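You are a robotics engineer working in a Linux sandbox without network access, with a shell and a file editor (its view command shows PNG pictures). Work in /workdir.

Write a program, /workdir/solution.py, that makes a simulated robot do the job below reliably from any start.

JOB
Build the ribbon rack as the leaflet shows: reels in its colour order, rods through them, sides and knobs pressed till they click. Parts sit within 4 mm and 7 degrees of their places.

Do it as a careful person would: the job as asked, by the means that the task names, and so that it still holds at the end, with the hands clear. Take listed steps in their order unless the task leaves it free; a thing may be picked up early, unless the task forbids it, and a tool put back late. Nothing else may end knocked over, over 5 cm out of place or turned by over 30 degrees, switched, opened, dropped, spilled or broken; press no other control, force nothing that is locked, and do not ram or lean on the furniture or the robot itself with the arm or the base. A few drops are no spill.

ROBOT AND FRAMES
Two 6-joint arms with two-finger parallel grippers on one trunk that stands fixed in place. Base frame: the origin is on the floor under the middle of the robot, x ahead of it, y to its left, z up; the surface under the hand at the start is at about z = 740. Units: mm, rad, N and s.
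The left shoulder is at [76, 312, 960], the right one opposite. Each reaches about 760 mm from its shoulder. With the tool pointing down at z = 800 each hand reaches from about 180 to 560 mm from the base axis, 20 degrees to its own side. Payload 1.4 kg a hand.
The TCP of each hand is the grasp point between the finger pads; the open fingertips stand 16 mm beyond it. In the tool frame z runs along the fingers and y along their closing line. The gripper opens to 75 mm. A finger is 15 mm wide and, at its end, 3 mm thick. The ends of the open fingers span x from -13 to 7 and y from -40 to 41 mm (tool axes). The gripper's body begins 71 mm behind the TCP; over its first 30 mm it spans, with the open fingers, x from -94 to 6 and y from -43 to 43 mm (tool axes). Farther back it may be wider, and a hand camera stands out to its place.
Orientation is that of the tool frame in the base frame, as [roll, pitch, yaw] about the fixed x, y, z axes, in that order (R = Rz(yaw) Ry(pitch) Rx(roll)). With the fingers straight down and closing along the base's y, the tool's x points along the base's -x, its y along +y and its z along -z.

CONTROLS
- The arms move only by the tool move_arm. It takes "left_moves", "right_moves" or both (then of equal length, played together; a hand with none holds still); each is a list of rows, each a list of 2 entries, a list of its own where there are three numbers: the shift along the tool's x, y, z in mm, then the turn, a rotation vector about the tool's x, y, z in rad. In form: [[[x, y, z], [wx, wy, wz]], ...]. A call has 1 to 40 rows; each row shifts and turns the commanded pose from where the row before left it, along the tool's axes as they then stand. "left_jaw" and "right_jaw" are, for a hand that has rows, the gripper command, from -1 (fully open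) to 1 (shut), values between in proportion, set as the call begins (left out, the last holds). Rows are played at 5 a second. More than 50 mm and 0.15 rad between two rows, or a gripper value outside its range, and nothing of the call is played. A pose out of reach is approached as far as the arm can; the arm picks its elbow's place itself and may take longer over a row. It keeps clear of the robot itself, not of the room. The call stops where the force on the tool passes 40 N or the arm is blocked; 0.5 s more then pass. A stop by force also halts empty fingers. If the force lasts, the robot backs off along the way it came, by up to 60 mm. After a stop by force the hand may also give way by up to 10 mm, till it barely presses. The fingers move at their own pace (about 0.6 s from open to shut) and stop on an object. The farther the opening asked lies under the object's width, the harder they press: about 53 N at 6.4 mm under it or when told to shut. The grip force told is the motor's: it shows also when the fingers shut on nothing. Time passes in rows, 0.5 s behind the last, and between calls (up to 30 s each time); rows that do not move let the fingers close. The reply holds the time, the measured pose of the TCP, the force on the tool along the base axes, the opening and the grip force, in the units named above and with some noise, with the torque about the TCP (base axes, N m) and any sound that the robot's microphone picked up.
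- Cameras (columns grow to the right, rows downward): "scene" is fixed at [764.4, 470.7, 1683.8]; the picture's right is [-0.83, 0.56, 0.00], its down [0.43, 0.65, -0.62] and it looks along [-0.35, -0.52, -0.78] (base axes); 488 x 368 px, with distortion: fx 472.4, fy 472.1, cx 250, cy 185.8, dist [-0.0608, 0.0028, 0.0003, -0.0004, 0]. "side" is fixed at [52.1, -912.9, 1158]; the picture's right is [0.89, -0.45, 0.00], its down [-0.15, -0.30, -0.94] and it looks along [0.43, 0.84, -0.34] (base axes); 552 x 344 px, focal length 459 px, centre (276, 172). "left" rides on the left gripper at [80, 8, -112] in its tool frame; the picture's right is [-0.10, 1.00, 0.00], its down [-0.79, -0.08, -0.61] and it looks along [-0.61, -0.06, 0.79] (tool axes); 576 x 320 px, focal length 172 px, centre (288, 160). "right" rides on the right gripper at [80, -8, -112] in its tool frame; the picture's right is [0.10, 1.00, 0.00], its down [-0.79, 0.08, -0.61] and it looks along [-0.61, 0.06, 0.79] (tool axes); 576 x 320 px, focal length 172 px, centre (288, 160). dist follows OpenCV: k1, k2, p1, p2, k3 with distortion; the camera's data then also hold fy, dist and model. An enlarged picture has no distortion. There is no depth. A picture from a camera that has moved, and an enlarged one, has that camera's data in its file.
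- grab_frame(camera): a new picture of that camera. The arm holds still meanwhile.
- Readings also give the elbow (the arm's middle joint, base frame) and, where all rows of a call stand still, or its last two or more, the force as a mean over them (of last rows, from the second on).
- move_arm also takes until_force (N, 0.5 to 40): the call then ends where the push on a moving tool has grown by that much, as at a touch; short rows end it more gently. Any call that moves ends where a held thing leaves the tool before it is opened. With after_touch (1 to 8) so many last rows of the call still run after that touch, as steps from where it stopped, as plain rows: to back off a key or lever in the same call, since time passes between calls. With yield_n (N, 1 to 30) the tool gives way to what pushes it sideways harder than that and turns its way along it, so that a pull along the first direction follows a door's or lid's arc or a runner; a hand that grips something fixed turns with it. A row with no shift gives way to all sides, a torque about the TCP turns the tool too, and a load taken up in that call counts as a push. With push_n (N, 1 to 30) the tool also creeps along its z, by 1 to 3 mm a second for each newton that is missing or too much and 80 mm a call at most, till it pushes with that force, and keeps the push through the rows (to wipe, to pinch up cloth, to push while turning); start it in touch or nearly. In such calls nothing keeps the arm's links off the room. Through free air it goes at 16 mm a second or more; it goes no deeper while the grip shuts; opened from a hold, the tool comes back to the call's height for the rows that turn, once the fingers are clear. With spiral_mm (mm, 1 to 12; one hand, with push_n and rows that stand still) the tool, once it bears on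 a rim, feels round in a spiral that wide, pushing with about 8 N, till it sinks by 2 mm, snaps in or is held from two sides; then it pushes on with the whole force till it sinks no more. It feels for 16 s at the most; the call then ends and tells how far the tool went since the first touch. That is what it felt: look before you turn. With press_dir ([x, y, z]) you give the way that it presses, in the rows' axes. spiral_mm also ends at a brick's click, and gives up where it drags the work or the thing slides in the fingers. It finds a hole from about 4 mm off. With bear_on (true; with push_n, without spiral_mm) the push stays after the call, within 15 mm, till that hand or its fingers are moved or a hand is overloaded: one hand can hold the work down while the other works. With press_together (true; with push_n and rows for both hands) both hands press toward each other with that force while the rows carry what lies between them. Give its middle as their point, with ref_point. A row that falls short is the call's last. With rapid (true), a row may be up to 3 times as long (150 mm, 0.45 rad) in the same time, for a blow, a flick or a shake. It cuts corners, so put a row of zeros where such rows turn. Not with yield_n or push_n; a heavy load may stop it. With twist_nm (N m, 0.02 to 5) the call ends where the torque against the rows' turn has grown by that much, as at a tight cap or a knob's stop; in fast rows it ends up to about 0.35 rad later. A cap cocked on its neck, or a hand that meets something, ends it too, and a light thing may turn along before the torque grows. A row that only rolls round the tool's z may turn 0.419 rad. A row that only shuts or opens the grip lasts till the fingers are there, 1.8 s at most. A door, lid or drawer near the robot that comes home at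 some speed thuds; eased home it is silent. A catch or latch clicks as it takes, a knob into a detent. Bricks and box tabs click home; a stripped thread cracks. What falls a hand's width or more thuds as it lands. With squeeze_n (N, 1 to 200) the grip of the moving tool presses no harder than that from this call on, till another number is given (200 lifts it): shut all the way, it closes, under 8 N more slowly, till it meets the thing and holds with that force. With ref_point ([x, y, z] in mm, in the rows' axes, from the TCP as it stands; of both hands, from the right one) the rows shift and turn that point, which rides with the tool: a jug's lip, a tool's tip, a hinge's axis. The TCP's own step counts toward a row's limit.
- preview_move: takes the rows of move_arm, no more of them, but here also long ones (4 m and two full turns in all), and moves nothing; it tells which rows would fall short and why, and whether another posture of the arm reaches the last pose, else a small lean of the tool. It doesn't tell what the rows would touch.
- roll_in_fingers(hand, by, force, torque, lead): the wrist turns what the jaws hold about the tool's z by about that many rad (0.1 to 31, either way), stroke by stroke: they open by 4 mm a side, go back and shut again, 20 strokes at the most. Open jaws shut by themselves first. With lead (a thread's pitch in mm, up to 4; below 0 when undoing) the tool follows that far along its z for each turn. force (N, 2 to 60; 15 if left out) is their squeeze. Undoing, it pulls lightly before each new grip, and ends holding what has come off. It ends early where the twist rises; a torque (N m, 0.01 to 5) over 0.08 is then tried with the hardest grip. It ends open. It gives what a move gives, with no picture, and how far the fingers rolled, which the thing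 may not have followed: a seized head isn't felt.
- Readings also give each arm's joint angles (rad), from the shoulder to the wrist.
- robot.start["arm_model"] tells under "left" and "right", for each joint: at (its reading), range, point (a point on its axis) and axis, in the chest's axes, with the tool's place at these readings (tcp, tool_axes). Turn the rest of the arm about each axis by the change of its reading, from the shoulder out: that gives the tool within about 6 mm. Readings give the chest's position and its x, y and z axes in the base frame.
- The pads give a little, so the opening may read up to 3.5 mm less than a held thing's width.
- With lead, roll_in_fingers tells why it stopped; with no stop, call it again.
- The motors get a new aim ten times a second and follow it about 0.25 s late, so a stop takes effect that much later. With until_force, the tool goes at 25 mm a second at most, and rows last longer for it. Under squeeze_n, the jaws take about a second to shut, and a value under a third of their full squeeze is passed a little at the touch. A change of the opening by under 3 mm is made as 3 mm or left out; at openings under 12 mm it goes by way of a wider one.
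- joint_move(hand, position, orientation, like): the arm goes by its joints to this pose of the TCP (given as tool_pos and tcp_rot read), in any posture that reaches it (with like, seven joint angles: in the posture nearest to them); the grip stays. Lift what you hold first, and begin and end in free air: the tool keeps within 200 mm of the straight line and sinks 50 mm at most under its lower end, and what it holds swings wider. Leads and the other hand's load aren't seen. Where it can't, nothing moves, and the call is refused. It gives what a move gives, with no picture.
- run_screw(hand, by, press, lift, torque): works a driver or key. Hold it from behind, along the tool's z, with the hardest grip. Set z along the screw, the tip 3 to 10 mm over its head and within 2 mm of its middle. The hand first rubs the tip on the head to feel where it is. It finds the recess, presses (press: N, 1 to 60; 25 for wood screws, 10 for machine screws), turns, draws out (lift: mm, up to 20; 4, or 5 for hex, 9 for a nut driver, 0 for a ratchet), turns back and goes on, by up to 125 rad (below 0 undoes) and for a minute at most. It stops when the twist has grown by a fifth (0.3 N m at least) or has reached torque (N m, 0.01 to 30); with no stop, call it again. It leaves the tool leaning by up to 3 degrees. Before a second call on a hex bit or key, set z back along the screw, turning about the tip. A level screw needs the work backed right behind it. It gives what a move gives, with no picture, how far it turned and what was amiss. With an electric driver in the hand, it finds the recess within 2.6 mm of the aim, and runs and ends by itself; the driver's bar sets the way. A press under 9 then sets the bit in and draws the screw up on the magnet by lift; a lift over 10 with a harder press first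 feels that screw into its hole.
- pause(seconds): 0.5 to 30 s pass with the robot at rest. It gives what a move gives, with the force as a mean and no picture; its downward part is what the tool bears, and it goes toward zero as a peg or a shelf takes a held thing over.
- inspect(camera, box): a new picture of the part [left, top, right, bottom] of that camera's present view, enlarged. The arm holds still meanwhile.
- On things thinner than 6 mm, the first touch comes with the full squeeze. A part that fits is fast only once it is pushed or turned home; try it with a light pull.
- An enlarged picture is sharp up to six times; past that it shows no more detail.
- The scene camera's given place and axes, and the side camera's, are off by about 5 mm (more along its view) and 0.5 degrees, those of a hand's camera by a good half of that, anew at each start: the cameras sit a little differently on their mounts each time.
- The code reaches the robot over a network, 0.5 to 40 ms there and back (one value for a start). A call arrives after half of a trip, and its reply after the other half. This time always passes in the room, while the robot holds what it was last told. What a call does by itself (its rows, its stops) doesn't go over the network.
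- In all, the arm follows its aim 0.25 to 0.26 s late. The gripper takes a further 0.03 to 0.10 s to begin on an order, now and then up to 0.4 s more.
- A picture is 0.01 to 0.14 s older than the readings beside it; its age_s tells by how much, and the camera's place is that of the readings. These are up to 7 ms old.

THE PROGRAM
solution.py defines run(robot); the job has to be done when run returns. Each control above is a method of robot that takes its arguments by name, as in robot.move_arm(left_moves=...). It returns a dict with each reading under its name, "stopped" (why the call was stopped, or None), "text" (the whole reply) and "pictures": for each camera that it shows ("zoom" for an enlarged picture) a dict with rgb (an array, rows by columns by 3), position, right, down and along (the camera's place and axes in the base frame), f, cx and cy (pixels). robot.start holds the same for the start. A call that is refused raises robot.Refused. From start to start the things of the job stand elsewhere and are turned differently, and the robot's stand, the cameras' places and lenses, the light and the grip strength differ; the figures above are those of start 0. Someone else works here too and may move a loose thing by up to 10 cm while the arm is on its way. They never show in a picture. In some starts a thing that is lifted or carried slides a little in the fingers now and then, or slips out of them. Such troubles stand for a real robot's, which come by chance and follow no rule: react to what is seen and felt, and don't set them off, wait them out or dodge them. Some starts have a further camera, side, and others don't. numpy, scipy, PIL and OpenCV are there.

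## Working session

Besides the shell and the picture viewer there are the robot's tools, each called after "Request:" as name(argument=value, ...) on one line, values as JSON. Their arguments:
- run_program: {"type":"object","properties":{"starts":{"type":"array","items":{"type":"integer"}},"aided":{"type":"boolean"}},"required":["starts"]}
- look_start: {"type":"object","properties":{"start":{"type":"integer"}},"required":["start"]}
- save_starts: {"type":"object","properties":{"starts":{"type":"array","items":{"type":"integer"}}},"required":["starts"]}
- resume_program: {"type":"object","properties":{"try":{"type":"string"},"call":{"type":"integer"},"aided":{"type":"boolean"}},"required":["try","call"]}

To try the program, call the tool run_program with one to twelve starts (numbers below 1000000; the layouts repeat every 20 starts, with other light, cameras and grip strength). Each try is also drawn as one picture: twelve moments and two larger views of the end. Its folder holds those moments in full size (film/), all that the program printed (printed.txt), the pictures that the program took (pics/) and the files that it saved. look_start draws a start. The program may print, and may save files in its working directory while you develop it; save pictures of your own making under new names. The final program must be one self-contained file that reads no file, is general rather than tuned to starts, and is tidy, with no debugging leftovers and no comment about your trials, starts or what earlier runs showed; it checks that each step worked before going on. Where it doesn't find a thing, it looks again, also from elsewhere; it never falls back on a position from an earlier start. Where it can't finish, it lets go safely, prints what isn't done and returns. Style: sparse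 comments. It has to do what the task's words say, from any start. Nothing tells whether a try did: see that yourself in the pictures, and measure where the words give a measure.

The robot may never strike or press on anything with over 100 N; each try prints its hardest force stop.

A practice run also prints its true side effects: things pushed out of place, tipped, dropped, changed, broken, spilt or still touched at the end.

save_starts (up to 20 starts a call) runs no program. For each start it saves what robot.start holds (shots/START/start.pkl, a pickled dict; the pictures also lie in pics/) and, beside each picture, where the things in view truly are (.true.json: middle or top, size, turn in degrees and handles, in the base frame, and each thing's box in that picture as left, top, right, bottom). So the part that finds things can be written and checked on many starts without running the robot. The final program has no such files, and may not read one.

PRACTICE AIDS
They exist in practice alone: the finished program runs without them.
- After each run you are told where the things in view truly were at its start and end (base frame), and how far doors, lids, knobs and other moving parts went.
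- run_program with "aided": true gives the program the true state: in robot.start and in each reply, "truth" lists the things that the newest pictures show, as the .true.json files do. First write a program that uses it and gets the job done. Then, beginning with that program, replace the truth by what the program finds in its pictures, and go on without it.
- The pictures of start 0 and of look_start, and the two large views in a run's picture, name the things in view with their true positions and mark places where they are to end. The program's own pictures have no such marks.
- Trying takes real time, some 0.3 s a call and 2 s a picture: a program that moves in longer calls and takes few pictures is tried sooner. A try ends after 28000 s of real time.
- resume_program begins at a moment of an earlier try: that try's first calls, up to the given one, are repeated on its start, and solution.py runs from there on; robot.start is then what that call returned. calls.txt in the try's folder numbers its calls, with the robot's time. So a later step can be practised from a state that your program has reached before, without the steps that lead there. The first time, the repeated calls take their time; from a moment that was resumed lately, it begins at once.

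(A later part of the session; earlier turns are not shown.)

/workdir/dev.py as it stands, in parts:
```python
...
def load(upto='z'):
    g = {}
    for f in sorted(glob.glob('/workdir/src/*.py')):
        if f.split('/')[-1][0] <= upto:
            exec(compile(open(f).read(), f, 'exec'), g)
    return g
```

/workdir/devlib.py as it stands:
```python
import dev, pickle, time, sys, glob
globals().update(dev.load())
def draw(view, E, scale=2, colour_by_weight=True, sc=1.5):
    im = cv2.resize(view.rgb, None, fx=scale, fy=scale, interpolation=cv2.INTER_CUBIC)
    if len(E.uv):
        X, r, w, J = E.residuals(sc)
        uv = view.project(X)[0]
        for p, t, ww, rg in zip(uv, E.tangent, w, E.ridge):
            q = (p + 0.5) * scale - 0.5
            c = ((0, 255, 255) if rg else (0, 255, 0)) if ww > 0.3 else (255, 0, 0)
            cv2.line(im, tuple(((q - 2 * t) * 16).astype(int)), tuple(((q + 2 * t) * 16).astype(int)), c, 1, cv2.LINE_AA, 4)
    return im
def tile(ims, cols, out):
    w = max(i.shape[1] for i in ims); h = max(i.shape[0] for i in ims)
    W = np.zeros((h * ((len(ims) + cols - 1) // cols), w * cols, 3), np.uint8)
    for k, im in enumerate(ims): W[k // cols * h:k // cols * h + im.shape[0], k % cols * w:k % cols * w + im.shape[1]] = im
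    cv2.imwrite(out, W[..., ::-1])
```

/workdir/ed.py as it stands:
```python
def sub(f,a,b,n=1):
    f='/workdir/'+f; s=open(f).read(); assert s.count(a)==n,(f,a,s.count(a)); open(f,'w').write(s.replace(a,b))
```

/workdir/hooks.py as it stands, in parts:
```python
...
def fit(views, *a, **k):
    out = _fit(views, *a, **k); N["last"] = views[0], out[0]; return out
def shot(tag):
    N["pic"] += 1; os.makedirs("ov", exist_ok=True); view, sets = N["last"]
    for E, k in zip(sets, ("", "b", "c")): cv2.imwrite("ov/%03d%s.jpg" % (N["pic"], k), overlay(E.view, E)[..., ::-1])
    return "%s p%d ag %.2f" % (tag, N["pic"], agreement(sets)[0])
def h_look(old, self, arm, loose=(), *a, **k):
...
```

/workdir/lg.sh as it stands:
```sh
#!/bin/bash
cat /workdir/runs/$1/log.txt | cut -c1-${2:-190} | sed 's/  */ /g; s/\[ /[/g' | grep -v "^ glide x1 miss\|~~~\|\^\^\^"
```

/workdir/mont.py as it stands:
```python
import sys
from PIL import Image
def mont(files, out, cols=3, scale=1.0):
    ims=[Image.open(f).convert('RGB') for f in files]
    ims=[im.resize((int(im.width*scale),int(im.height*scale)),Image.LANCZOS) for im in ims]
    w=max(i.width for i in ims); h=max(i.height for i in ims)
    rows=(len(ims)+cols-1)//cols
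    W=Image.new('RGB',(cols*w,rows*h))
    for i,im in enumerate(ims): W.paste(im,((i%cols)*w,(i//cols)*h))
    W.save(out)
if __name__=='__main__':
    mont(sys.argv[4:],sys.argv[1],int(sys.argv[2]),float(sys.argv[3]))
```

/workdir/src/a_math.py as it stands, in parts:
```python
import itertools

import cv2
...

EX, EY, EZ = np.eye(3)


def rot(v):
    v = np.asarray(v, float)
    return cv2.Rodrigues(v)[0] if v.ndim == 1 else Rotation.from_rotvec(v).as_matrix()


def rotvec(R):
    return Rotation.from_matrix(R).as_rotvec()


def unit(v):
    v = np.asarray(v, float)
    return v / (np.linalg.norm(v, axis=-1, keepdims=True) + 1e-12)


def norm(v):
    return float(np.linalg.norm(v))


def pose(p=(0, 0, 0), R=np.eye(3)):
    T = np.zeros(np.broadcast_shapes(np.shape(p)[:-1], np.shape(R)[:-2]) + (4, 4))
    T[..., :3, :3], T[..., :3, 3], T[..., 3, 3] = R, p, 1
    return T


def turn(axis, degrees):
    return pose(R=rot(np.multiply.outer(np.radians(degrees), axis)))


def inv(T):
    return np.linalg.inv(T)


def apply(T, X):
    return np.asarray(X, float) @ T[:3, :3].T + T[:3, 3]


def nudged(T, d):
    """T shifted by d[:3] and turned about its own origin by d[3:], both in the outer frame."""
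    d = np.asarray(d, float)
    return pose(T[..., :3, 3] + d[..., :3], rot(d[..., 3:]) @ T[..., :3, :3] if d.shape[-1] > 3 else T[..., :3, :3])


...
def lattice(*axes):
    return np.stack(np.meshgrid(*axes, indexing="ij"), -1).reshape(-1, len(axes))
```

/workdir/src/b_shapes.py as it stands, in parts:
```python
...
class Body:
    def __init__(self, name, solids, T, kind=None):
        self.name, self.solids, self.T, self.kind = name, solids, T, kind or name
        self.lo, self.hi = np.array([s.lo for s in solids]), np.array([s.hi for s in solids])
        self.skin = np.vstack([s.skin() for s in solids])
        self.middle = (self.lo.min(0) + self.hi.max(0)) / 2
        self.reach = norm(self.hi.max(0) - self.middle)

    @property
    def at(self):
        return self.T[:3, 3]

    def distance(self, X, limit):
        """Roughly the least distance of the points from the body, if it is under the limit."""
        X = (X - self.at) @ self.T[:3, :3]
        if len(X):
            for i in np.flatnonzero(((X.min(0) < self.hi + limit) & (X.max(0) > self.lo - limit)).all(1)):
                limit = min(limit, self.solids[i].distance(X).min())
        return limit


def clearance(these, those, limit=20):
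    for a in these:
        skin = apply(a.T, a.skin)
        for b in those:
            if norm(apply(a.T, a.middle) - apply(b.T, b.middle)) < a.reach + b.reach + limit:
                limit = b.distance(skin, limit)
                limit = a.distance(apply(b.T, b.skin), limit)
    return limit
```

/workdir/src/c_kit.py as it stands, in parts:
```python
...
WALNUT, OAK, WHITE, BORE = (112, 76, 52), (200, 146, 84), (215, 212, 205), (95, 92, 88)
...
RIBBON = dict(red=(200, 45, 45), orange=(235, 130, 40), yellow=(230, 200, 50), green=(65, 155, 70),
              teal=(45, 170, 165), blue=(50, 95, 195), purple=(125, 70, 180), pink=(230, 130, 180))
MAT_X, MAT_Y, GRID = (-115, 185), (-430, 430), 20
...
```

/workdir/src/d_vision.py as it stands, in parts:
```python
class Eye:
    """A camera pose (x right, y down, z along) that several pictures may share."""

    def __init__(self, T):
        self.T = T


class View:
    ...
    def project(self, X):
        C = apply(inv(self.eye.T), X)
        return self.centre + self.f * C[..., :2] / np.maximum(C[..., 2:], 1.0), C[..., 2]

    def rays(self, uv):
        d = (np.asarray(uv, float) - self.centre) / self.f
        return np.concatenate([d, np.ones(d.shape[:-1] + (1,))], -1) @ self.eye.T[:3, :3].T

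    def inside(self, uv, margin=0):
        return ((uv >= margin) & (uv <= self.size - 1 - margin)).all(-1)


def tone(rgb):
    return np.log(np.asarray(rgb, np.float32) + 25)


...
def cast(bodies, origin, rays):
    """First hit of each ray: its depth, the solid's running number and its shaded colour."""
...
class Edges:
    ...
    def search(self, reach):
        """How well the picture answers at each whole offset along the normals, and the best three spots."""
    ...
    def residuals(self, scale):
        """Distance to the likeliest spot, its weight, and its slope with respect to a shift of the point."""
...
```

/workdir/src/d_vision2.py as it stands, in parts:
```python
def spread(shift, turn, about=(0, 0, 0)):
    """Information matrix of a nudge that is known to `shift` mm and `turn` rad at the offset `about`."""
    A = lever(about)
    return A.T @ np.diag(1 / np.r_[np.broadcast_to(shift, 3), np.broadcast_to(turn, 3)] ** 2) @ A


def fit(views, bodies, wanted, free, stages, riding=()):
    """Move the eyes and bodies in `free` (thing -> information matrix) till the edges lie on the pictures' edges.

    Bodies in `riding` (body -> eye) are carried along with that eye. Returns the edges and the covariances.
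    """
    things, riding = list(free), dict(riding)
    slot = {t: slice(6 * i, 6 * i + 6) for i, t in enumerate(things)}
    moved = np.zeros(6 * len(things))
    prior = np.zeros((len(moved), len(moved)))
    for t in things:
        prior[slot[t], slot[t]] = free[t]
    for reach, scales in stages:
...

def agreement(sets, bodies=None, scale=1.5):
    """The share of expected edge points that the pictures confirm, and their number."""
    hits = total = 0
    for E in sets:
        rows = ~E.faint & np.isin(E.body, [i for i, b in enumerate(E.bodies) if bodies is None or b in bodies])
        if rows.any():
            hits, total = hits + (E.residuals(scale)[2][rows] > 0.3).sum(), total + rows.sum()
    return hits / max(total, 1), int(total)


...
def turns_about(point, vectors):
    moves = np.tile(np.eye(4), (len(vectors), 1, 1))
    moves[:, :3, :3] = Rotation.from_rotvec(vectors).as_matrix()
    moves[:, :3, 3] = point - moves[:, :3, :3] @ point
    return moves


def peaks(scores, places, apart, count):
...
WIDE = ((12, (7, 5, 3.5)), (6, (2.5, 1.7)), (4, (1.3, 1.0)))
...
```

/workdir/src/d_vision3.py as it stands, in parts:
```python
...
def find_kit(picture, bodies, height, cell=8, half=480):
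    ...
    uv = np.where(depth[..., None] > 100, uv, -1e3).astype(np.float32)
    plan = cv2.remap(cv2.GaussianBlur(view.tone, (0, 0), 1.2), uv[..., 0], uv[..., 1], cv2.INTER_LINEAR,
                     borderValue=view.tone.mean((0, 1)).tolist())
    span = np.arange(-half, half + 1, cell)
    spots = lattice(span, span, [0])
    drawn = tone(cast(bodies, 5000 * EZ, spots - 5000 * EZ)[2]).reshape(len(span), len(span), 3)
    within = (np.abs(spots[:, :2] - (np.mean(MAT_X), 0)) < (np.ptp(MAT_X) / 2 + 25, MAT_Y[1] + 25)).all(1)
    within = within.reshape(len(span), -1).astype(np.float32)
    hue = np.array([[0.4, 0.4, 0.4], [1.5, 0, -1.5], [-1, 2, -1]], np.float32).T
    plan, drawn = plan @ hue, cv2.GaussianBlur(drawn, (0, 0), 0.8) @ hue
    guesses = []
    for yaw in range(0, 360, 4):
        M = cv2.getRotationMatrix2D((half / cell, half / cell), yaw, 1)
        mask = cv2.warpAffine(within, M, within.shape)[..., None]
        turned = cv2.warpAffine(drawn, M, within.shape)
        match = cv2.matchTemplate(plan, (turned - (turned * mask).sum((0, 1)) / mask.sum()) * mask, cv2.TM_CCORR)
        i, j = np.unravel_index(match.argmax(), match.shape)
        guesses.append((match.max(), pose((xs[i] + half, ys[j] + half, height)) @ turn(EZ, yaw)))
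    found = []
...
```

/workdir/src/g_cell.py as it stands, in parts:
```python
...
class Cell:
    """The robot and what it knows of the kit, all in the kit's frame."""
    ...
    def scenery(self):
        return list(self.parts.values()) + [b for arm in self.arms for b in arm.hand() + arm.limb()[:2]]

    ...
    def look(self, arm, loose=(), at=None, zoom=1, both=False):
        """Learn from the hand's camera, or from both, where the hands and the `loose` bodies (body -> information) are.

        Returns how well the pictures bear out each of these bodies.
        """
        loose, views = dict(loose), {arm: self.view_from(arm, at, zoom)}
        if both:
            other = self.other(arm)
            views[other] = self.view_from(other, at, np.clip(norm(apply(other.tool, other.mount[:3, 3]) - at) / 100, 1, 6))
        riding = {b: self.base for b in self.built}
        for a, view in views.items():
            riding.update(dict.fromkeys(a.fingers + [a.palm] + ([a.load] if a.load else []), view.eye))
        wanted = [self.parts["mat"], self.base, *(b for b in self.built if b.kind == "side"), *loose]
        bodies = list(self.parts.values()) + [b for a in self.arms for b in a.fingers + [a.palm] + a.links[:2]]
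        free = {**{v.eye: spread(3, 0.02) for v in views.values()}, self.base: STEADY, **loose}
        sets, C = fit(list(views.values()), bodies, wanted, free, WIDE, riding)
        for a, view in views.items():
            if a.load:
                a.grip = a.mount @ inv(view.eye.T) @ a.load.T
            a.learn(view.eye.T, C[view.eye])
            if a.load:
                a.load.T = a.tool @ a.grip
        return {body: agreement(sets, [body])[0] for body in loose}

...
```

Request:
run_program(starts=[2,6,7,8,17,18], aided=true)

```text
start 2: the program ran to its end; ended at 120 s after 57 calls; force stops 0; side effects: none; picture: runs/023_start2/film.png
truly, at the start (base frame, mm): rod middle [383.0, 115.0, 769.0], turned -90.0 degrees; rod middle [383.0, -495.0, 769.0], turned -90.0 degrees; red ribbon reel middle [463.0, -355.0, 777.0], turned 180.0 degrees; orange ribbon reel middle [303.0, -25.0, 777.0], turned 180.0 degrees; yellow ribbon reel middle [463.0, 45.0, 777.0], turned 180.0 degrees; green ribbon reel middle [303.0, -425.0, 777.0], turned 180.0 degrees; teal ribbon reel middle [463.0, -25.0, 777.0], turned 180.0 degrees; blue ribbon reel middle [463.0, -425.0, 777.0], turned 180.0 degrees; purple ribbon reel middle [303.0, -355.0, 777.0], turned 180.0 degrees; pink ribbon reel middle [303.0, 45.0, 777.0], turned 180.0 degrees; top rail middle [493.0, -190.0, 764.0], turned -90.0 degrees; rack side middle [383.0, 185.0, 798.0], turned -90.0 degrees; rod knob middle [383.0, 10.0, 761.0], turned 0.0 degrees; rack side middle [383.0, -565.0, 798.0], turned -90.0 degrees; rod knob middle [383.0, -390.0, 761.0], turned 0.0 degrees; rack base middle [344.0, -190.0, 763.0], turned -90.0 degrees
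truly, at the end (base frame, mm): rod middle [383.0, 115.0, 769.0], turned -90.0 degrees; rod middle [383.0, -495.0, 769.0], turned -90.0 degrees; red ribbon reel middle [463.0, -355.0, 777.0], turned 180.0 degrees; orange ribbon reel middle [303.0, -25.0, 777.0], turned 180.0 degrees; yellow ribbon reel middle [463.0, 45.0, 777.0], turned 180.0 degrees; green ribbon reel middle [303.0, -425.0, 777.0], turned 180.0 degrees; teal ribbon reel middle [393.0, -149.0, 796.0], turned -180.0 degrees; blue ribbon reel middle [393.0, -176.0, 796.0], turned -1.0 degrees; purple ribbon reel middle [303.0, -355.0, 777.0], turned 180.0 degrees; pink ribbon reel middle [303.0, 45.0, 777.0], turned 180.0 degrees; top rail middle [493.0, -190.0, 764.0], turned -90.0 degrees; rack side middle [383.0, 185.0, 798.0], turned -90.0 degrees; rod knob middle [383.0, 10.0, 761.0], turned 0.0 degrees; rack side middle [383.0, -565.0, 798.0], turned -90.0 degrees; rod knob middle [383.0, -390.0, 761.0], turned 0.0 degrees; rack base middle [344.0, -190.0, 763.0], turned -90.0 degrees
took 72799 174 {'joint_move': 2, 'move_arm': 148, 'inspect': 6, 'grab_frame': 4} 119.7 57

start 6: the program ran to its end; ended at 43 s after 22 calls; force stops 0; side effects: none; picture: runs/023_start6/film.png
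truly, at the start (base frame, mm): rod middle [483.0, 215.0, 769.0], turned -90.0 degrees; rod middle [483.0, -395.0, 769.0], turned -90.0 degrees; red ribbon reel middle [563.0, -255.0, 777.0], turned 180.0 degrees; orange ribbon reel middle [403.0, 75.0, 777.0], turned 180.0 degrees; yellow ribbon reel middle [563.0, 145.0, 777.0], turned 180.0 degrees; green ribbon reel middle [403.0, -325.0, 777.0], turned 180.0 degrees; teal ribbon reel middle [563.0, 75.0, 777.0], turned 180.0 degrees; blue ribbon reel middle [563.0, -325.0, 777.0], turned 180.0 degrees; purple ribbon reel middle [403.0, -255.0, 777.0], turned 180.0 degrees; pink ribbon reel middle [403.0, 145.0, 777.0], turned 180.0 degrees; top rail middle [313.0, -249.0, 746.0], turned -83.0 degrees; rack side middle [483.0, 285.0, 798.0], turned -90.0 degrees; rod knob middle [483.0, 110.0, 761.0], turned 0.0 degrees; rack side middle [483.0, -465.0, 798.0], turned -90.0 degrees; rod knob middle [483.0, -290.0, 761.0], turned 0.0 degrees; rack base middle [444.0, -90.0, 763.0], turned -90.0 degrees
truly, at the end (base frame, mm): rod middle [483.0, 215.0, 769.0], turned -90.0 degrees; rod middle [483.0, -395.0, 769.0], turned -90.0 degrees; red ribbon reel middle [563.0, -255.0, 777.0], turned 180.0 degrees; orange ribbon reel middle [403.0, 75.0, 777.0], turned 180.0 degrees; yellow ribbon reel middle [563.0, 145.0, 777.0], turned 180.0 degrees; green ribbon reel middle [403.0, -325.0, 777.0], turned 180.0 degrees; teal ribbon reel middle [563.0, 75.0, 777.0], turned 180.0 degrees; blue ribbon reel middle [563.0, -325.0, 777.0], turned 180.0 degrees; purple ribbon reel middle [403.0, -255.0, 777.0], turned 180.0 degrees; pink ribbon reel middle [403.0, 145.0, 777.0], turned 180.0 degrees; top rail middle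 [313.0, -249.0, 746.0], turned -83.0 degrees; rack side middle [483.0, 285.0, 798.0], turned -90.0 degrees; rod knob middle [483.0, 110.0, 761.0], turned 0.0 degrees; rack side middle [483.0, -465.0, 798.0], turned -90.0 degrees; rod knob middle [483.0, -290.0, 761.0], turned 0.0 degrees; rack base middle [444.0, -90.0, 763.0], turned -90.0 degrees
FAIL
took 72799 54 {'joint_move': 3, 'move_arm': 40, 'inspect': 2, 'grab_frame': 2} 43.1 22

start 7: the program ran to its end; ended at 129 s after 59 calls; force stops 0; side effects: none; picture: runs/023_start7/film.png
truly, at the start (base frame, mm): rod middle [383.0, 215.0, 769.0], turned -90.0 degrees; rod middle [383.0, -395.0, 769.0], turned -90.0 degrees; red ribbon reel middle [463.0, -255.0, 777.0], turned 180.0 degrees; orange ribbon reel middle [303.0, 75.0, 777.0], turned 180.0 degrees; yellow ribbon reel middle [463.0, 145.0, 777.0], turned 180.0 degrees; green ribbon reel middle [303.0, -325.0, 777.0], turned 180.0 degrees; teal ribbon reel middle [463.0, 75.0, 777.0], turned 180.0 degrees; blue ribbon reel middle [463.0, -325.0, 777.0], turned 180.0 degrees; purple ribbon reel middle [303.0, -255.0, 777.0], turned 180.0 degrees; pink ribbon reel middle [303.0, 145.0, 777.0], turned 180.0 degrees; top rail middle [493.0, -90.0, 764.0], turned -90.0 degrees; rack side middle [383.0, 285.0, 798.0], turned -90.0 degrees; rod knob middle [383.0, 110.0, 761.0], turned 0.0 degrees; rack side middle [383.0, -465.0, 798.0], turned -90.0 degrees; rod knob middle [383.0, -290.0, 761.0], turned 0.0 degrees; rack base middle [344.0, -90.0, 763.0], turned -90.0 degrees
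truly, at the end (base frame, mm): rod middle [383.0, 215.0, 769.0], turned -90.0 degrees; rod middle [383.0, -395.0, 769.0], turned -90.0 degrees; red ribbon reel middle [463.0, -255.0, 777.0], turned 180.0 degrees; orange ribbon reel middle [303.0, 75.0, 777.0], turned 180.0 degrees; yellow ribbon reel middle [463.0, 145.0, 777.0], turned 180.0 degrees; green ribbon reel middle [303.0, -325.0, 777.0], turned 180.0 degrees; teal ribbon reel middle [392.0, -49.0, 796.0], turned -180.0 degrees; blue ribbon reel middle [393.0, -78.0, 795.0], turned -1.0 degrees; purple ribbon reel middle [303.0, -255.0, 777.0], turned 180.0 degrees; pink ribbon reel middle [303.0, 145.0, 777.0], turned 180.0 degrees; top rail middle [493.0, -90.0, 764.0], turned -90.0 degrees; rack side middle [383.0, 285.0, 798.0], turned -90.0 degrees; rod knob middle [383.0, 110.0, 761.0], turned 0.0 degrees; rack side middle [383.0, -465.0, 798.0], turned -90.0 degrees; rod knob middle [383.0, -290.0, 761.0], turned 0.0 degrees; rack base middle [344.0, -90.0, 763.0], turned -90.0 degrees
took 72799 195 {'joint_move': 3, 'move_arm': 168, 'inspect': 6, 'grab_frame': 4} 129.0 59

start 8: the program ran to its end; ended at 57 s after 27 calls; force stops 0; side effects: none; picture: runs/023_start8/film.png
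truly, at the start (base frame, mm): rod middle [483.0, 165.0, 769.0], turned -90.0 degrees; rod middle [483.0, -445.0, 769.0], turned -90.0 degrees; red ribbon reel middle [563.0, -305.0, 777.0], turned 180.0 degrees; orange ribbon reel middle [403.0, 25.0, 777.0], turned 180.0 degrees; yellow ribbon reel middle [563.0, 95.0, 777.0], turned 180.0 degrees; green ribbon reel middle [403.0, -375.0, 777.0], turned 180.0 degrees; teal ribbon reel middle [563.0, 25.0, 777.0], turned 180.0 degrees; blue ribbon reel middle [563.0, -375.0, 777.0], turned 180.0 degrees; purple ribbon reel middle [403.0, -305.0, 777.0], turned 180.0 degrees; pink ribbon reel middle [403.0, 95.0, 777.0], turned 180.0 degrees; top rail middle [593.0, -140.0, 764.0], turned -90.0 degrees; rack side middle [483.0, 235.0, 798.0], turned -90.0 degrees; rod knob middle [483.0, 60.0, 761.0], turned 0.0 degrees; rack side middle [483.0, -515.0, 798.0], turned -90.0 degrees; rod knob middle [483.0, -340.0, 761.0], turned 0.0 degrees; rack base middle [444.0, -140.0, 763.0], turned -90.0 degrees
truly, at the end (base frame, mm): rod middle [483.0, 165.0, 769.0], turned -90.0 degrees; rod middle [483.0, -445.0, 769.0], turned -90.0 degrees; red ribbon reel middle [563.0, -305.0, 777.0], turned 180.0 degrees; orange ribbon reel middle [403.0, 25.0, 777.0], turned 180.0 degrees; yellow ribbon reel middle [563.0, 95.0, 777.0], turned 180.0 degrees; green ribbon reel middle [403.0, -375.0, 777.0], turned 180.0 degrees; teal ribbon reel middle [563.0, 25.0, 777.0], turned 180.0 degrees; blue ribbon reel middle [563.0, -375.0, 777.0], turned 180.0 degrees; purple ribbon reel middle [403.0, -305.0, 777.0], turned 180.0 degrees; pink ribbon reel middle [403.0, 95.0, 777.0], turned 180.0 degrees; top rail middle [593.0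, -140.0, 764.0], turned -90.0 degrees; rack side middle [483.0, 235.0, 798.0], turned -90.0 degrees; rod knob middle [483.0, 60.0, 761.0], turned 0.0 degrees; rack side middle [483.0, -515.0, 798.0], turned -90.0 degrees; rod knob middle [483.0, -340.0, 761.0], turned 0.0 degrees; ribbon rack board middle [483.0, -140.0, 754.0], turned -90.0 degrees
FAIL
took 72818 59 {'joint_move': 3, 'move_arm': 45, 'inspect': 2, 'grab_frame': 2} 57.0 27

start 17: the program ran to its end; ended at 46 s after 22 calls; force stops 0; side effects: none; picture: runs/023_start17/film.png
truly, at the start (base frame, mm): rod middle [533.0, 165.0, 769.0], turned -90.0 degrees; rod middle [533.0, -445.0, 769.0], turned -90.0 degrees; red ribbon reel middle [613.0, -305.0, 777.0], turned 180.0 degrees; orange ribbon reel middle [453.0, 25.0, 777.0], turned 180.0 degrees; yellow ribbon reel middle [613.0, 95.0, 777.0], turned 180.0 degrees; green ribbon reel middle [453.0, -375.0, 777.0], turned 180.0 degrees; teal ribbon reel middle [613.0, 25.0, 777.0], turned 180.0 degrees; blue ribbon reel middle [613.0, -375.0, 777.0], turned 180.0 degrees; purple ribbon reel middle [453.0, -305.0, 777.0], turned 180.0 degrees; pink ribbon reel middle [453.0, 95.0, 777.0], turned 180.0 degrees; top rail middle [643.0, -140.0, 764.0], turned -90.0 degrees; rack side middle [533.0, 235.0, 798.0], turned -90.0 degrees; rod knob middle [533.0, 60.0, 761.0], turned 0.0 degrees; rack side middle [533.0, -515.0, 798.0], turned -90.0 degrees; rod knob middle [533.0, -340.0, 761.0], turned 0.0 degrees; rack base middle [494.0, -140.0, 763.0], turned -90.0 degrees
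truly, at the end (base frame, mm): rod middle [533.0, 165.0, 769.0], turned -90.0 degrees; rod middle [533.0, -445.0, 769.0], turned -90.0 degrees; red ribbon reel middle [613.0, -305.0, 777.0], turned 180.0 degrees; orange ribbon reel middle [453.0, 25.0, 777.0], turned 180.0 degrees; yellow ribbon reel middle [613.0, 95.0, 777.0], turned 180.0 degrees; green ribbon reel middle [453.0, -375.0, 777.0], turned 180.0 degrees; teal ribbon reel middle [613.0, 25.0, 777.0], turned 180.0 degrees; blue ribbon reel middle [613.0, -375.0, 777.0], turned 180.0 degrees; purple ribbon reel middle [453.0, -305.0, 777.0], turned 180.0 degrees; pink ribbon reel middle [453.0, 95.0, 777.0], turned 180.0 degrees; top rail middle [643.0, -140.0, 764.0], turned -90.0 degrees; rack side middle [533.0, 235.0, 798.0], turned -90.0 degrees; rod knob middle [533.0, 60.0, 761.0], turned 0.0 degrees; rack side middle [533.0, -515.0, 798.0], turned -90.0 degrees; rod knob middle [533.0, -340.0, 761.0], turned 0.0 degrees; rack base middle [494.0, -140.0, 763.0], turned -90.0 degrees
FAIL
took 72816 44 {'joint_move': 2, 'move_arm': 33, 'inspect': 1, 'grab_frame': 1} 46.1 22

start 18: the program ran to its end; ended at 124 s after 61 calls; force stops 0; side effects: none; picture: runs/023_start18/film.png
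truly, at the start (base frame, mm): rod middle [433.0, 265.0, 769.0], turned -90.0 degrees; rod middle [433.0, -345.0, 769.0], turned -90.0 degrees; red ribbon reel middle [513.0, -205.0, 777.0], turned 180.0 degrees; orange ribbon reel middle [353.0, 125.0, 777.0], turned 180.0 degrees; yellow ribbon reel middle [513.0, 195.0, 777.0], turned 180.0 degrees; green ribbon reel middle [353.0, -275.0, 777.0], turned 180.0 degrees; teal ribbon reel middle [513.0, 125.0, 777.0], turned 180.0 degrees; blue ribbon reel middle [513.0, -275.0, 777.0], turned 180.0 degrees; purple ribbon reel middle [353.0, -205.0, 777.0], turned 180.0 degrees; pink ribbon reel middle [353.0, 195.0, 777.0], turned 180.0 degrees; top rail middle [520.0, -75.0, 761.0], turned 101.0 degrees; rack side middle [433.0, 335.0, 798.0], turned -90.0 degrees; rod knob middle [433.0, 160.0, 761.0], turned 0.0 degrees; rack side middle [433.0, -415.0, 798.0], turned -90.0 degrees; rod knob middle [433.0, -240.0, 761.0], turned 0.0 degrees; rack base middle [394.0, -40.0, 763.0], turned -90.0 degrees
truly, at the end (base frame, mm): rod middle [433.0, 265.0, 769.0], turned -90.0 degrees; rod middle [433.0, -345.0, 769.0], turned -90.0 degrees; red ribbon reel middle [513.0, -205.0, 777.0], turned 180.0 degrees; orange ribbon reel middle [353.0, 125.0, 777.0], turned 180.0 degrees; yellow ribbon reel middle [513.0, 195.0, 777.0], turned 180.0 degrees; green ribbon reel middle [353.0, -275.0, 777.0], turned 180.0 degrees; teal ribbon reel middle [443.0, -1.0, 796.0], turned 0.0 degrees; blue ribbon reel middle [443.0, -28.0, 795.0], turned -180.0 degrees; purple ribbon reel middle [353.0, -205.0, 777.0], turned 180.0 degrees; pink ribbon reel middle [353.0, 195.0, 777.0], turned 180.0 degrees; top rail middle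 [520.0, -75.0, 761.0], turned 101.0 degrees; rack side middle [433.0, 335.0, 798.0], turned -90.0 degrees; rod knob middle [433.0, 160.0, 761.0], turned 0.0 degrees; rack side middle [433.0, -415.0, 798.0], turned -90.0 degrees; rod knob middle [433.0, -240.0, 761.0], turned 0.0 degrees; rack base middle [394.0, -40.0, 763.0], turned -90.0 degrees
took 72799 167 {'joint_move': 2, 'move_arm': 143, 'inspect': 5, 'grab_frame': 4} 123.9 61
```

```bash
cd /workdir; grep -c . runs/023*/log.txt; grep -h "SNAG\|Error" runs/023*/log.txt
```

```text
runs/023_start17/log.txt:19
runs/023_start18/log.txt:45
runs/023_start2/log.txt:43
runs/023_start6/log.txt:19
runs/023_start7/log.txt:42
runs/023_start8/log.txt:42
  SNAG the right hand cannot get there
```

```bash
cd /workdir; for s in 6 17 8; do echo == $s; ./lg.sh 023_start$s | grep -v "^ File\|^ try\|^ old" | tail -16; done
```

```text
== 6
#4 wake left
 mount p1 ag 0.77 [-3.8 -4.7 4.1] [-0.1 0.2 0.1]
 look l p2 ag 0.87 d11.1
 look l p3 ag 0.82 d1.7
#13 wake right
 mount p4 ag 0.83 [5.8 1.4 -4.7] [0.0 0.2 -0.0]
 look r p5 ag 0.91 d11.2
 look r p6 ag 0.85 d1.1
CHECKPOINT awake call 22
Traceback (most recent call last):
<run_path>.Snag: there is no way to take the teal

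== 17
#4 wake left
 mount p1 ag 0.81 [-3.0 -0.6 -0.7] [-0.1 0.2 0.1]
 look l p2 ag 0.92 d6.0
 look l p3 ag 0.84 d1.5
#13 wake right
 mount p4 ag 0.78 [-1.3 -0.4 2.4] [0.0 0.1 0.0]
 look r p5 ag 0.90 d7.8
 look r p6 ag 0.92 d1.0
CHECKPOINT awake call 22
Traceback (most recent call last):
<run_path>.Snag: there is no way to take the teal

== 8
 look r p5 ag 0.88 d6.8
 look r p6 ag 0.89 d2.4
CHECKPOINT awake call 22
#22 pick right teal
 look r p7 ag 0.82 d9.7 | teal 0.93 at [115.4 166.1 27.0] r [0.1 -1.0]
 look r p8 ag 0.82 d3.3 | teal 0.82 at [115.3 165.9 27.0] r [0.3 -0.0]
 SNAG the right hand cannot get there
Traceback (most recent call last):
<run_path>.Snag: the right hand cannot get there
```

```bash
cd /workdir; cat t14.py; python3 - <<'E'
import pickle,numpy as np
np.set_printoptions(suppress=True,precision=3,linewidth=200)
import glob
for f in sorted(glob.glob('runs/023*/ck_awake.pkl')):
    s=pickle.load(open(f,'rb'))
    for a in s['arms']: print(f[5:16],a['name'][0],np.degrees(a['x'][:6]).round(1),a['x'][18:21].round(0),(a['x'][12:18]*1000).round(1))
m=s['start']['arm_model']['right']
for k in m: print(k,np.array(m[k]).round(2).tolist())
E
```

```text
from devlib import *
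np.set_printoptions(suppress=True, linewidth=200, precision=2, floatmode='fixed')
class R: pass
UP=LIFT
for s in (int(a) for a in sys.argv[1:]):
    r=R(); r.start=pickle.load(open(f'shots/{s}/start.pkl','rb')); c=Cell(r); P=c.parts
    out=[]
    jobs=[(n,pose((x,(1.5-i)*PITCH,AXLE)),UP) for x,row in ((45,'teal blue purple pink'),(-45,'red orange yellow green')) for i,n in enumerate(row.split())]
    jobs+=[('left side',pose((0,SIDE_Y,DECK)),UP),('right side',pose((0,-SIDE_Y,DECK)),UP)]
    jobs+=[(n,pose((x,66.3,AXLE)),[0*EY,80*EY,160*EY,160*EY+50*EZ]) for n,x in (('left rod',45),('right rod',-45))]
    jobs+=[(n,pose((x,-77,AXLE)),[0*EY,-25*EY,-25*EY+50*EZ]) for n,x in (('right knob',45),('left knob',-45))]
    jobs+=[('rail',pose((0,0,95.4)),UP)]
    t=time.time()
    for n,T,way in jobs:
        p=P[n]; o=n+':'
        for k in range(3):
            try: arm,A,B,to=plan_carry(c,p,T,way)
            except Snag: o+='NONE'; break
            o+=arm.name[0]+'%.1f/%.1f'%(arm.inverse(A)[0][2],arm.inverse(B)[0][2]); p.T=to
            if to is T: break
            o+='>(%d,%d,%d)>'%(*to[:2,3],np.degrees(np.arctan2(to[1,0],to[0,0])))
        p.T=T; out.append(o)
    print(s,c.kit[:2,3].round(),'%.0fs'%(time.time()-t),*out)
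023_start17 l [-0.2 -0.1 -0.2  0.5  0.9  0.6] [ 3. -9. -1.] [ 0.   0.3 -0.1  0.2  0.3  0. ]
023_start17 r [ 0.5  0.  -0.6 -0.2  2.  -1.9] [ 2. -2. -3.] [ 0.  -0.1 -0.3 -0.1  0.4  0. ]
023_start18 l [-0.2 -0.1 -0.1  0.6  1.  -1.8] [-3. -6. -3.] [ 0.   0.7 -0.1  0.2  0.3 -0. ]
023_start18 r [-0.5  0.3  0.3 -0.5 -0.9  2.5] [-1. -4.  0.] [ 0.   0.4 -0.2 -0.4  0.1  0. ]
023_start2/ l [ 1.1 -0.6  0.1 -0.2 -0.4  0.2] [-8. -5.  8.] [ 0.   0.7 -0.3 -0.5  0.2 -0. ]
023_start2/ r [-1.  -1.2  0.7  0.2 -0.7  0.9] [ -9. -10.   9.] [ 0.  -0.2  0.  -0.4 -0.1 -0. ]
023_start6/ l [ 0.2 -0.8 -0.3  0.3  0.7 -0.5] [-10.  -3.  -0.] [ 0.   0.9 -0.2 -0.   0.1  0. ]
023_start6/ r [ 0.2 -0.9  0.  -0.1 -1.6 -1.4] [-10.  -8.  -1.] [ 0.   0.2 -0.2 -0.3 -0.1  0. ]
023_start7/ l [ 1.4 -0.6 -0.2  1.3  3.7 -3.1] [ 8. -5.  8.] [ 0.   0.8 -0.4  0.5  0.8 -0. ]
023_start7/ r [-0.5 -0.1  0.  -0.1  0.4  2.8] [ 1. -1. 10.] [ 0.   0.  -0.4 -0.2  0.1 -0. ]
023_start8/ l [ 0.8 -1.2 -0.9 -1.9  1.   0.5] [-10.   0.  -2.] [ 0.   0.8 -0.6 -1.3  0.3  0. ]
023_start8/ r [ 0.1  0.8  0.3  2.4  1.  -1. ] [14. -2.  6.] [ 0.  -0.8 -0.3  1.4  0.2 -0. ]
at [-0.51, 0.1, 0.0, 1.68, 1.38, 1.59, -0.49]
range [[-2.58, 3.02], [-1.54, 2.06], [0.0, 0.0], [0.03, 3.05], [-1.54, 1.54], [0.03, 3.11], [-2.06, 2.06]]
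point [[60.0, -300.0, -40.9], [77.5, -309.7, 0.0], [77.5, -309.7, 0.0], [101.0, -322.7, 262.6], [321.7, -444.7, 270.0], [354.9, -463.1, 195.2], [319.5, -444.1, 160.7]]
axis [[0.0, 0.0, 1.0], [0.48, 0.88, 0.0], [0.0, 0.0, 0.0], [0.48, 0.88, 0.0], [0.48, 0.88, 0.0], [-0.87, 0.48, 0.02], [-0.02, -0.0, -1.0]]Traceback (most recent call last):
  File "<stdin>", line 8, in <module>
numpy._core._exceptions._UFuncOutputCastingError: Cannot cast ufunc 'multiply' output from dtype('float64') to dtype('bool') with casting rule 'same_kind'
```

```bash
cd /workdir; python3 mont.py v/m.png 4 0.9 $(for s in 4 6 13 14 18 17 2 9; do ls shots/$s/pics/*scene.png; done)
```

```text
(no output)
```

View /workdir/v/m.png

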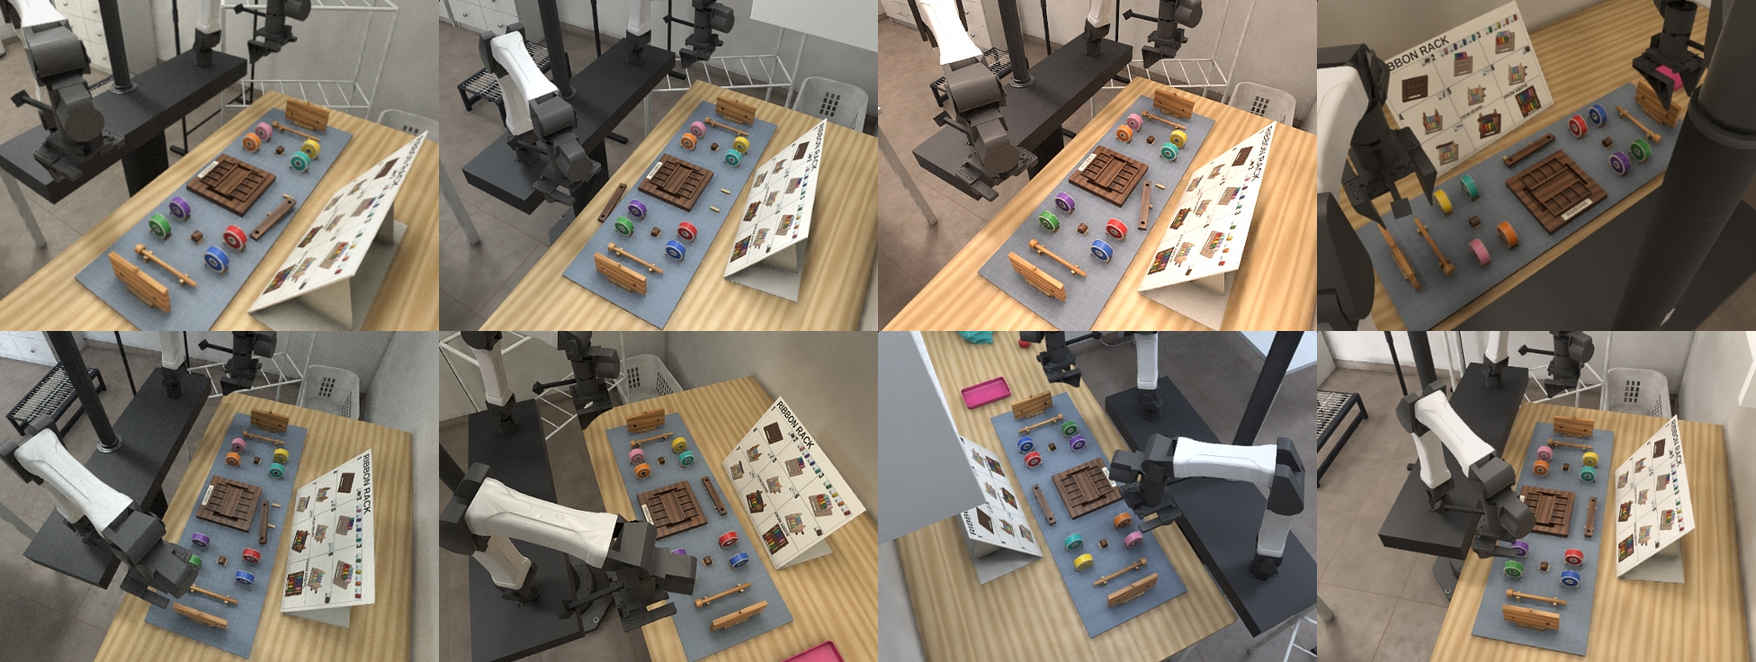

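```bash
cd /workdir; cp -r src /tmp/src_022; python3 - <<'E'
from ed import sub
# agreement returns one number, with a benefit of the doubt for what is hardly in sight
sub('src/d_vision2.py','''def agreement(sets, bodies=None, scale=1.5):
    """The share of expected edge points that the pictures confirm, and their number."""''','''def agreement(sets, bodies=None, unseen=0.0):
    """The share of expected edge points that the pictures confirm; it tends to `unseen` where there are few."""''')
sub('src/d_vision2.py','E.residuals(scale)[2][rows]','E.residuals(1.5)[2][rows]')
sub('src/d_vision2.py','return hits / max(total, 1), int(total)','return (hits + 6 * unseen) / (total + 6)')
sub('src/d_vision3.py','agreement(sets)[0]','agreement(sets)')
sub('src/d_vision3.py','''    hue = np.array([[0.4, 0.4, 0.4], [1.5, 0, -1.5], [-1, 2, -1]], np.float32).T
    plan, drawn = plan @ hue, cv2.GaussianBlur(drawn, (0, 0), 0.8) @ hue
''','''    plan, drawn = plan @ HUE, cv2.GaussianBlur(drawn, (0, 0), 0.8) @ HUE
''')
sub('src/d_vision.py','''class Eye:''','''HUE = np.array([[0.4, 0.4, 0.4], [1.5, 0, -1.5], [-1, 2, -1]], np.float32).T


class Eye:''')
sub('src/a_math.py','''Rotation.from_rotvec(v).as_matrix()''','''Rotation.from_rotvec(v.reshape(-1, 3)).as_matrix().reshape(v.shape + (3,))''')
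sub('src/d_vision2.py','''    moves = np.tile(np.eye(4), (len(vectors), 1, 1))
    moves[:, :3, :3] = Rotation.from_rotvec(vectors).as_matrix()
    moves[:, :3, 3] = point - moves[:, :3, :3] @ point
    return moves
''','''    return pose(point, rot(vectors)) @ pose(-point)
''')
sub('src/b_shapes.py','''    def distance(self, X, limit):''','''    @property
    def centre(self):
        return apply(self.T, self.middle)

    def surface(self, count=130):
        """Points spread evenly over the surface, measured from the middle, with their normals and colours."""
        X = RANDOM.uniform(self.lo.min(0) - 1, self.hi.max(0) + 1, (20000, 3))
        depths = [X @ s.normals.T - s.offsets for s in self.solids]
        outside = np.array([d.max(1) for d in depths])
        rows = np.flatnonzero(np.abs(outside.min(0)) < 0.5)[:count]
        owners = outside.argmin(0)[rows]
        normals = [self.solids[k].normals[depths[k][i].argmax()] for i, k in zip(rows, owners)]
        return X[rows] - self.middle, np.array(normals), np.array([self.solids[k].colour for k in owners])

    def distance(self, X, limit):''')
sub('src/b_shapes.py','norm(apply(a.T, a.middle) - apply(b.T, b.middle))','norm(a.centre - b.centre)')
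sub('src/a_math.py','EX, EY, EZ = np.eye(3)\n','EX, EY, EZ = np.eye(3)\nRANDOM = np.random.default_rng(0)\n')
E
cat > src/d_vision4.py <<'E'
FACES = np.concatenate([turn(EX, [0, 90, 180, 270]), turn(EY, [90, 270])])


def ground(X):
    on_mat = (X[..., 0] > MAT_X[0]) & (X[..., 0] < MAT_X[1]) & (np.abs(X[..., 1]) < MAT_Y[1])
    return np.where(on_mat, 0.0, -10.0)


class Clues:
    """For each colour, how much better it explains the pixels of a view than the known bodies do, from -1 to 1."""

    def __init__(self, view, bodies, colours, step=2):
        self.view, self.step = view, step
        seen = view.tone[::step, ::step]
        pixels = lattice(range(seen.shape[0]), range(seen.shape[1]))[:, ::-1] * step
        depth, which, drawn = cast(bodies, view.eye.T[:3, 3], view.rays(pixels))
        cast_of = [np.median((seen.reshape(-1, 3) - tone(drawn))[which == k], 0) if (which == k).sum() > 300 else None for k in (0, 1)]
        light = next((c for c in cast_of if c is not None), np.zeros(3))
        drawn = tone(drawn) + light
        if cast_of[1] is not None and norm((cast_of[1] - light) @ HUE) < 0.6:
            drawn[which == 1] += cast_of[1] - light
        self.depth = depth.reshape(seen.shape[:2])

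        def unlike(expected, darker):
            d = (seen - expected) @ HUE
            d[..., 0] -= np.clip(d[..., 0], -darker, 0.15)
            return np.linalg.norm(d, axis=-1)

        known = unlike(drawn.reshape(seen.shape), 0.35)
        self.maps = np.array([np.clip((known - unlike(tone(c) + light, 0.5)) / 0.3, -1, 1) for c in colours])

    def blurred(self, pixels):
        other = copy.copy(self)
        other.maps = np.array([cv2.GaussianBlur(m, (0, 0), pixels / self.step) for m in self.maps])
        return other

    def at(self, X, colour):
        """The clue at each point; none where that is out of sight."""
        uv, z = self.view.project(X)
        shown = self.view.inside(uv, self.step) & (z > 30)
        u, v = np.moveaxis(np.rint(uv / self.step).astype(int) * shown[..., None], -1, 0)
        return self.maps[colour, v, u] * (shown & (z < self.depth[v, u] + 12))


def likely_spots(views, others, part, count):
    """Where on the table the views show the part's colour unexplained."""
    colour = RIBBON.get(part.name, part.solids[0].colour)
    spots = lattice(range(MAT_X[0] - 70, MAT_X[1] + 130, 7), range(-620, 621, 7), range(2, 110, 14))
    scores = -spots[:, 2] / 400 - np.linalg.norm(spots - part.centre, axis=1) / 1500
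    for view in views:
        size = view.f / norm(view.eye.T[:3, 3])
        clue = Clues(view, others, [colour], 1).blurred(4 * size).at(spots, 0)
        scores = scores + np.maximum(clue, 0.4 * clue)
    return spots[peaks(scores, spots, 20 + part.reach / 2, count)]


def likely_poses(views, others, part, spot, count):
    """Poses near the spot in which the part covers the most of what looks like it, found by random search."""
    points, normals, colours = part.surface()
    colours, shade = np.unique(colours, axis=0, return_inverse=True)
    clues = [Clues(view, others, colours) for view in views]
    best = (pose(spot) @ turn(EZ, np.arange(0, 360, 60))[:, None] @ FACES).reshape(-1, 4, 4)
    for scale in 0.8 ** np.arange(13):
        steps = RANDOM.normal(size=(len(best), 90, 6)) * scale * np.r_[[8 + part.reach / 6] * 3, 0.2, 0.2, 0.4]
        trials = nudged(best[:, None], steps * RANDOM.uniform(-0.05, 1, steps.shape[:2] + (1,)))
        R = trials[..., :3, :3].swapaxes(-1, -2)
        X = points @ R + trials[..., None, :3, 3]
        air = X[..., 2].min(-1) - ground(trials[..., :3, 3])
        trials[..., 2, 3] -= np.minimum(air, 0)
        X[..., 2] -= np.minimum(air, 0)[..., None]
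        scores = -0.0004 * np.clip(air, 0, 40)
        for clue in clues:
            eye = clue.view.eye.T[:3, 3]
            facing = np.maximum(normals @ R @ unit(eye - spot), 0)
            blur = (0.8 + 7 * scale) * clue.view.f / norm(eye - spot)
            scores = scores + (facing * clue.blurred(blur).at(X, shade.ravel())).mean(-1)
        best = trials[np.arange(len(best)), scores.argmax(1)]
    shapes = np.concatenate([best[:, :3, 3], 25 * best[:, :3, 1], 25 * np.abs(best[:, :3, 2]) * (part.kind in ("side", "rail"))], 1)
    return best[peaks(scores.max(1), shapes, 8, count)] @ pose(-part.middle)


def refit(views, bodies, part, starts, riders=()):
    """Fit the part's edges from each of these poses, leave it in the best, and tell how well the views bear that out."""
    found = []
    for T in starts:
        move([part, *riders], T @ inv(part.T))
        information = spread((8, 8, 0.02), (0.0003, 0.0003, 0.1)) if part.name == "base" else spread(4, 0.1, part.centre - part.at)
        sets, _ = fit(views, bodies, [part, *riders], {part: information}, WIDE, dict.fromkeys(riders, part))
        found.append((agreement(sets), part.T))
    score, T = max(found, key=lambda f: f[0])
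    move([part, *riders], T @ inv(part.T))
    return score


def move(bodies, T):
    for body in bodies:
        body.T = T @ body.T
E
python3 - <<'E'
from ed import sub
sub('src/a_math.py','import itertools\n','import copy\nimport itertools\nfrom collections import Counter, namedtuple\n')
sub('src/d_vision2.py','''    Bodies in `riding` (body -> eye) are carried along with that eye.''','''    Bodies in `riding` (body -> eye or body) are carried along with that one.''')
E
cat > t19.py <<'E'
from devlib import *
import json
np.set_printoptions(suppress=True, linewidth=200, precision=1, floatmode='fixed')
class R: pass
ims=[]
for s in (4,6,13,14,18):
    r=R(); r.start=pickle.load(open(f'shots/{s}/start.pkl','rb')); c=Cell(r); p=c.parts['rail']
    views=[View(r.start['pictures']['scene'],c.scene)]
    bodies=c.scenery(); others=[b for b in bodies if b is not p]+c.keep_out[1:]
    tr=[t for t in json.load(open(glob.glob(f'shots/{s}/pics/*scene.true.json')[0])) if t['name']=='top rail'][0]
    t=time.time(); spots=likely_spots(views,others,p,5); t1=time.time()-t
    print(s,'true',apply(inv(c.kit),tr['centre']),tr['yaw'],tr.get('tilt'),'spots',spots.tolist(),'%.1fs'%t1)
    t=time.time(); Ts=likely_poses(views,others,p,spots[0],4); t1=time.time()-t
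    sc=refit(views,bodies,p,Ts); print('  ',Ts[0][:3,3],'->',p.at,np.degrees(rotvec(p.T[:3,:3])),sc,'%.1fs %.1fs'%(t1,time.time()-t))
    cl=Clues(views[0],others,[WALNUT],1); ims.append(np.repeat(((cl.maps[0]+1)*127).astype(np.uint8)[...,None],3,2))
cl=Clues(views[0],others,[OAK],1); ims.append(np.repeat(((cl.maps[0]+1)*127).astype(np.uint8)[...,None],3,2))
tile(ims,3,'v/m.png')
E
sed -i 's/agreement(sets)\[0\]/agreement(sets)/; s/agreement(sets, \[body\])\[0\]/agreement(sets, [body], 0.6)/' src/g_cell.py hooks.py; python3 t19.py
```

```text
Traceback (most recent call last):
  File "/workdir/t19.py", line 10, in <module>
    tr=[t for t in json.load(open(glob.glob(f'shots/{s}/pics/*scene.true.json')[0])) if t['name']=='top rail'][0]
                                                                                        ~^^^^^^^^
TypeError: string indices must be integers, not 'str'
```

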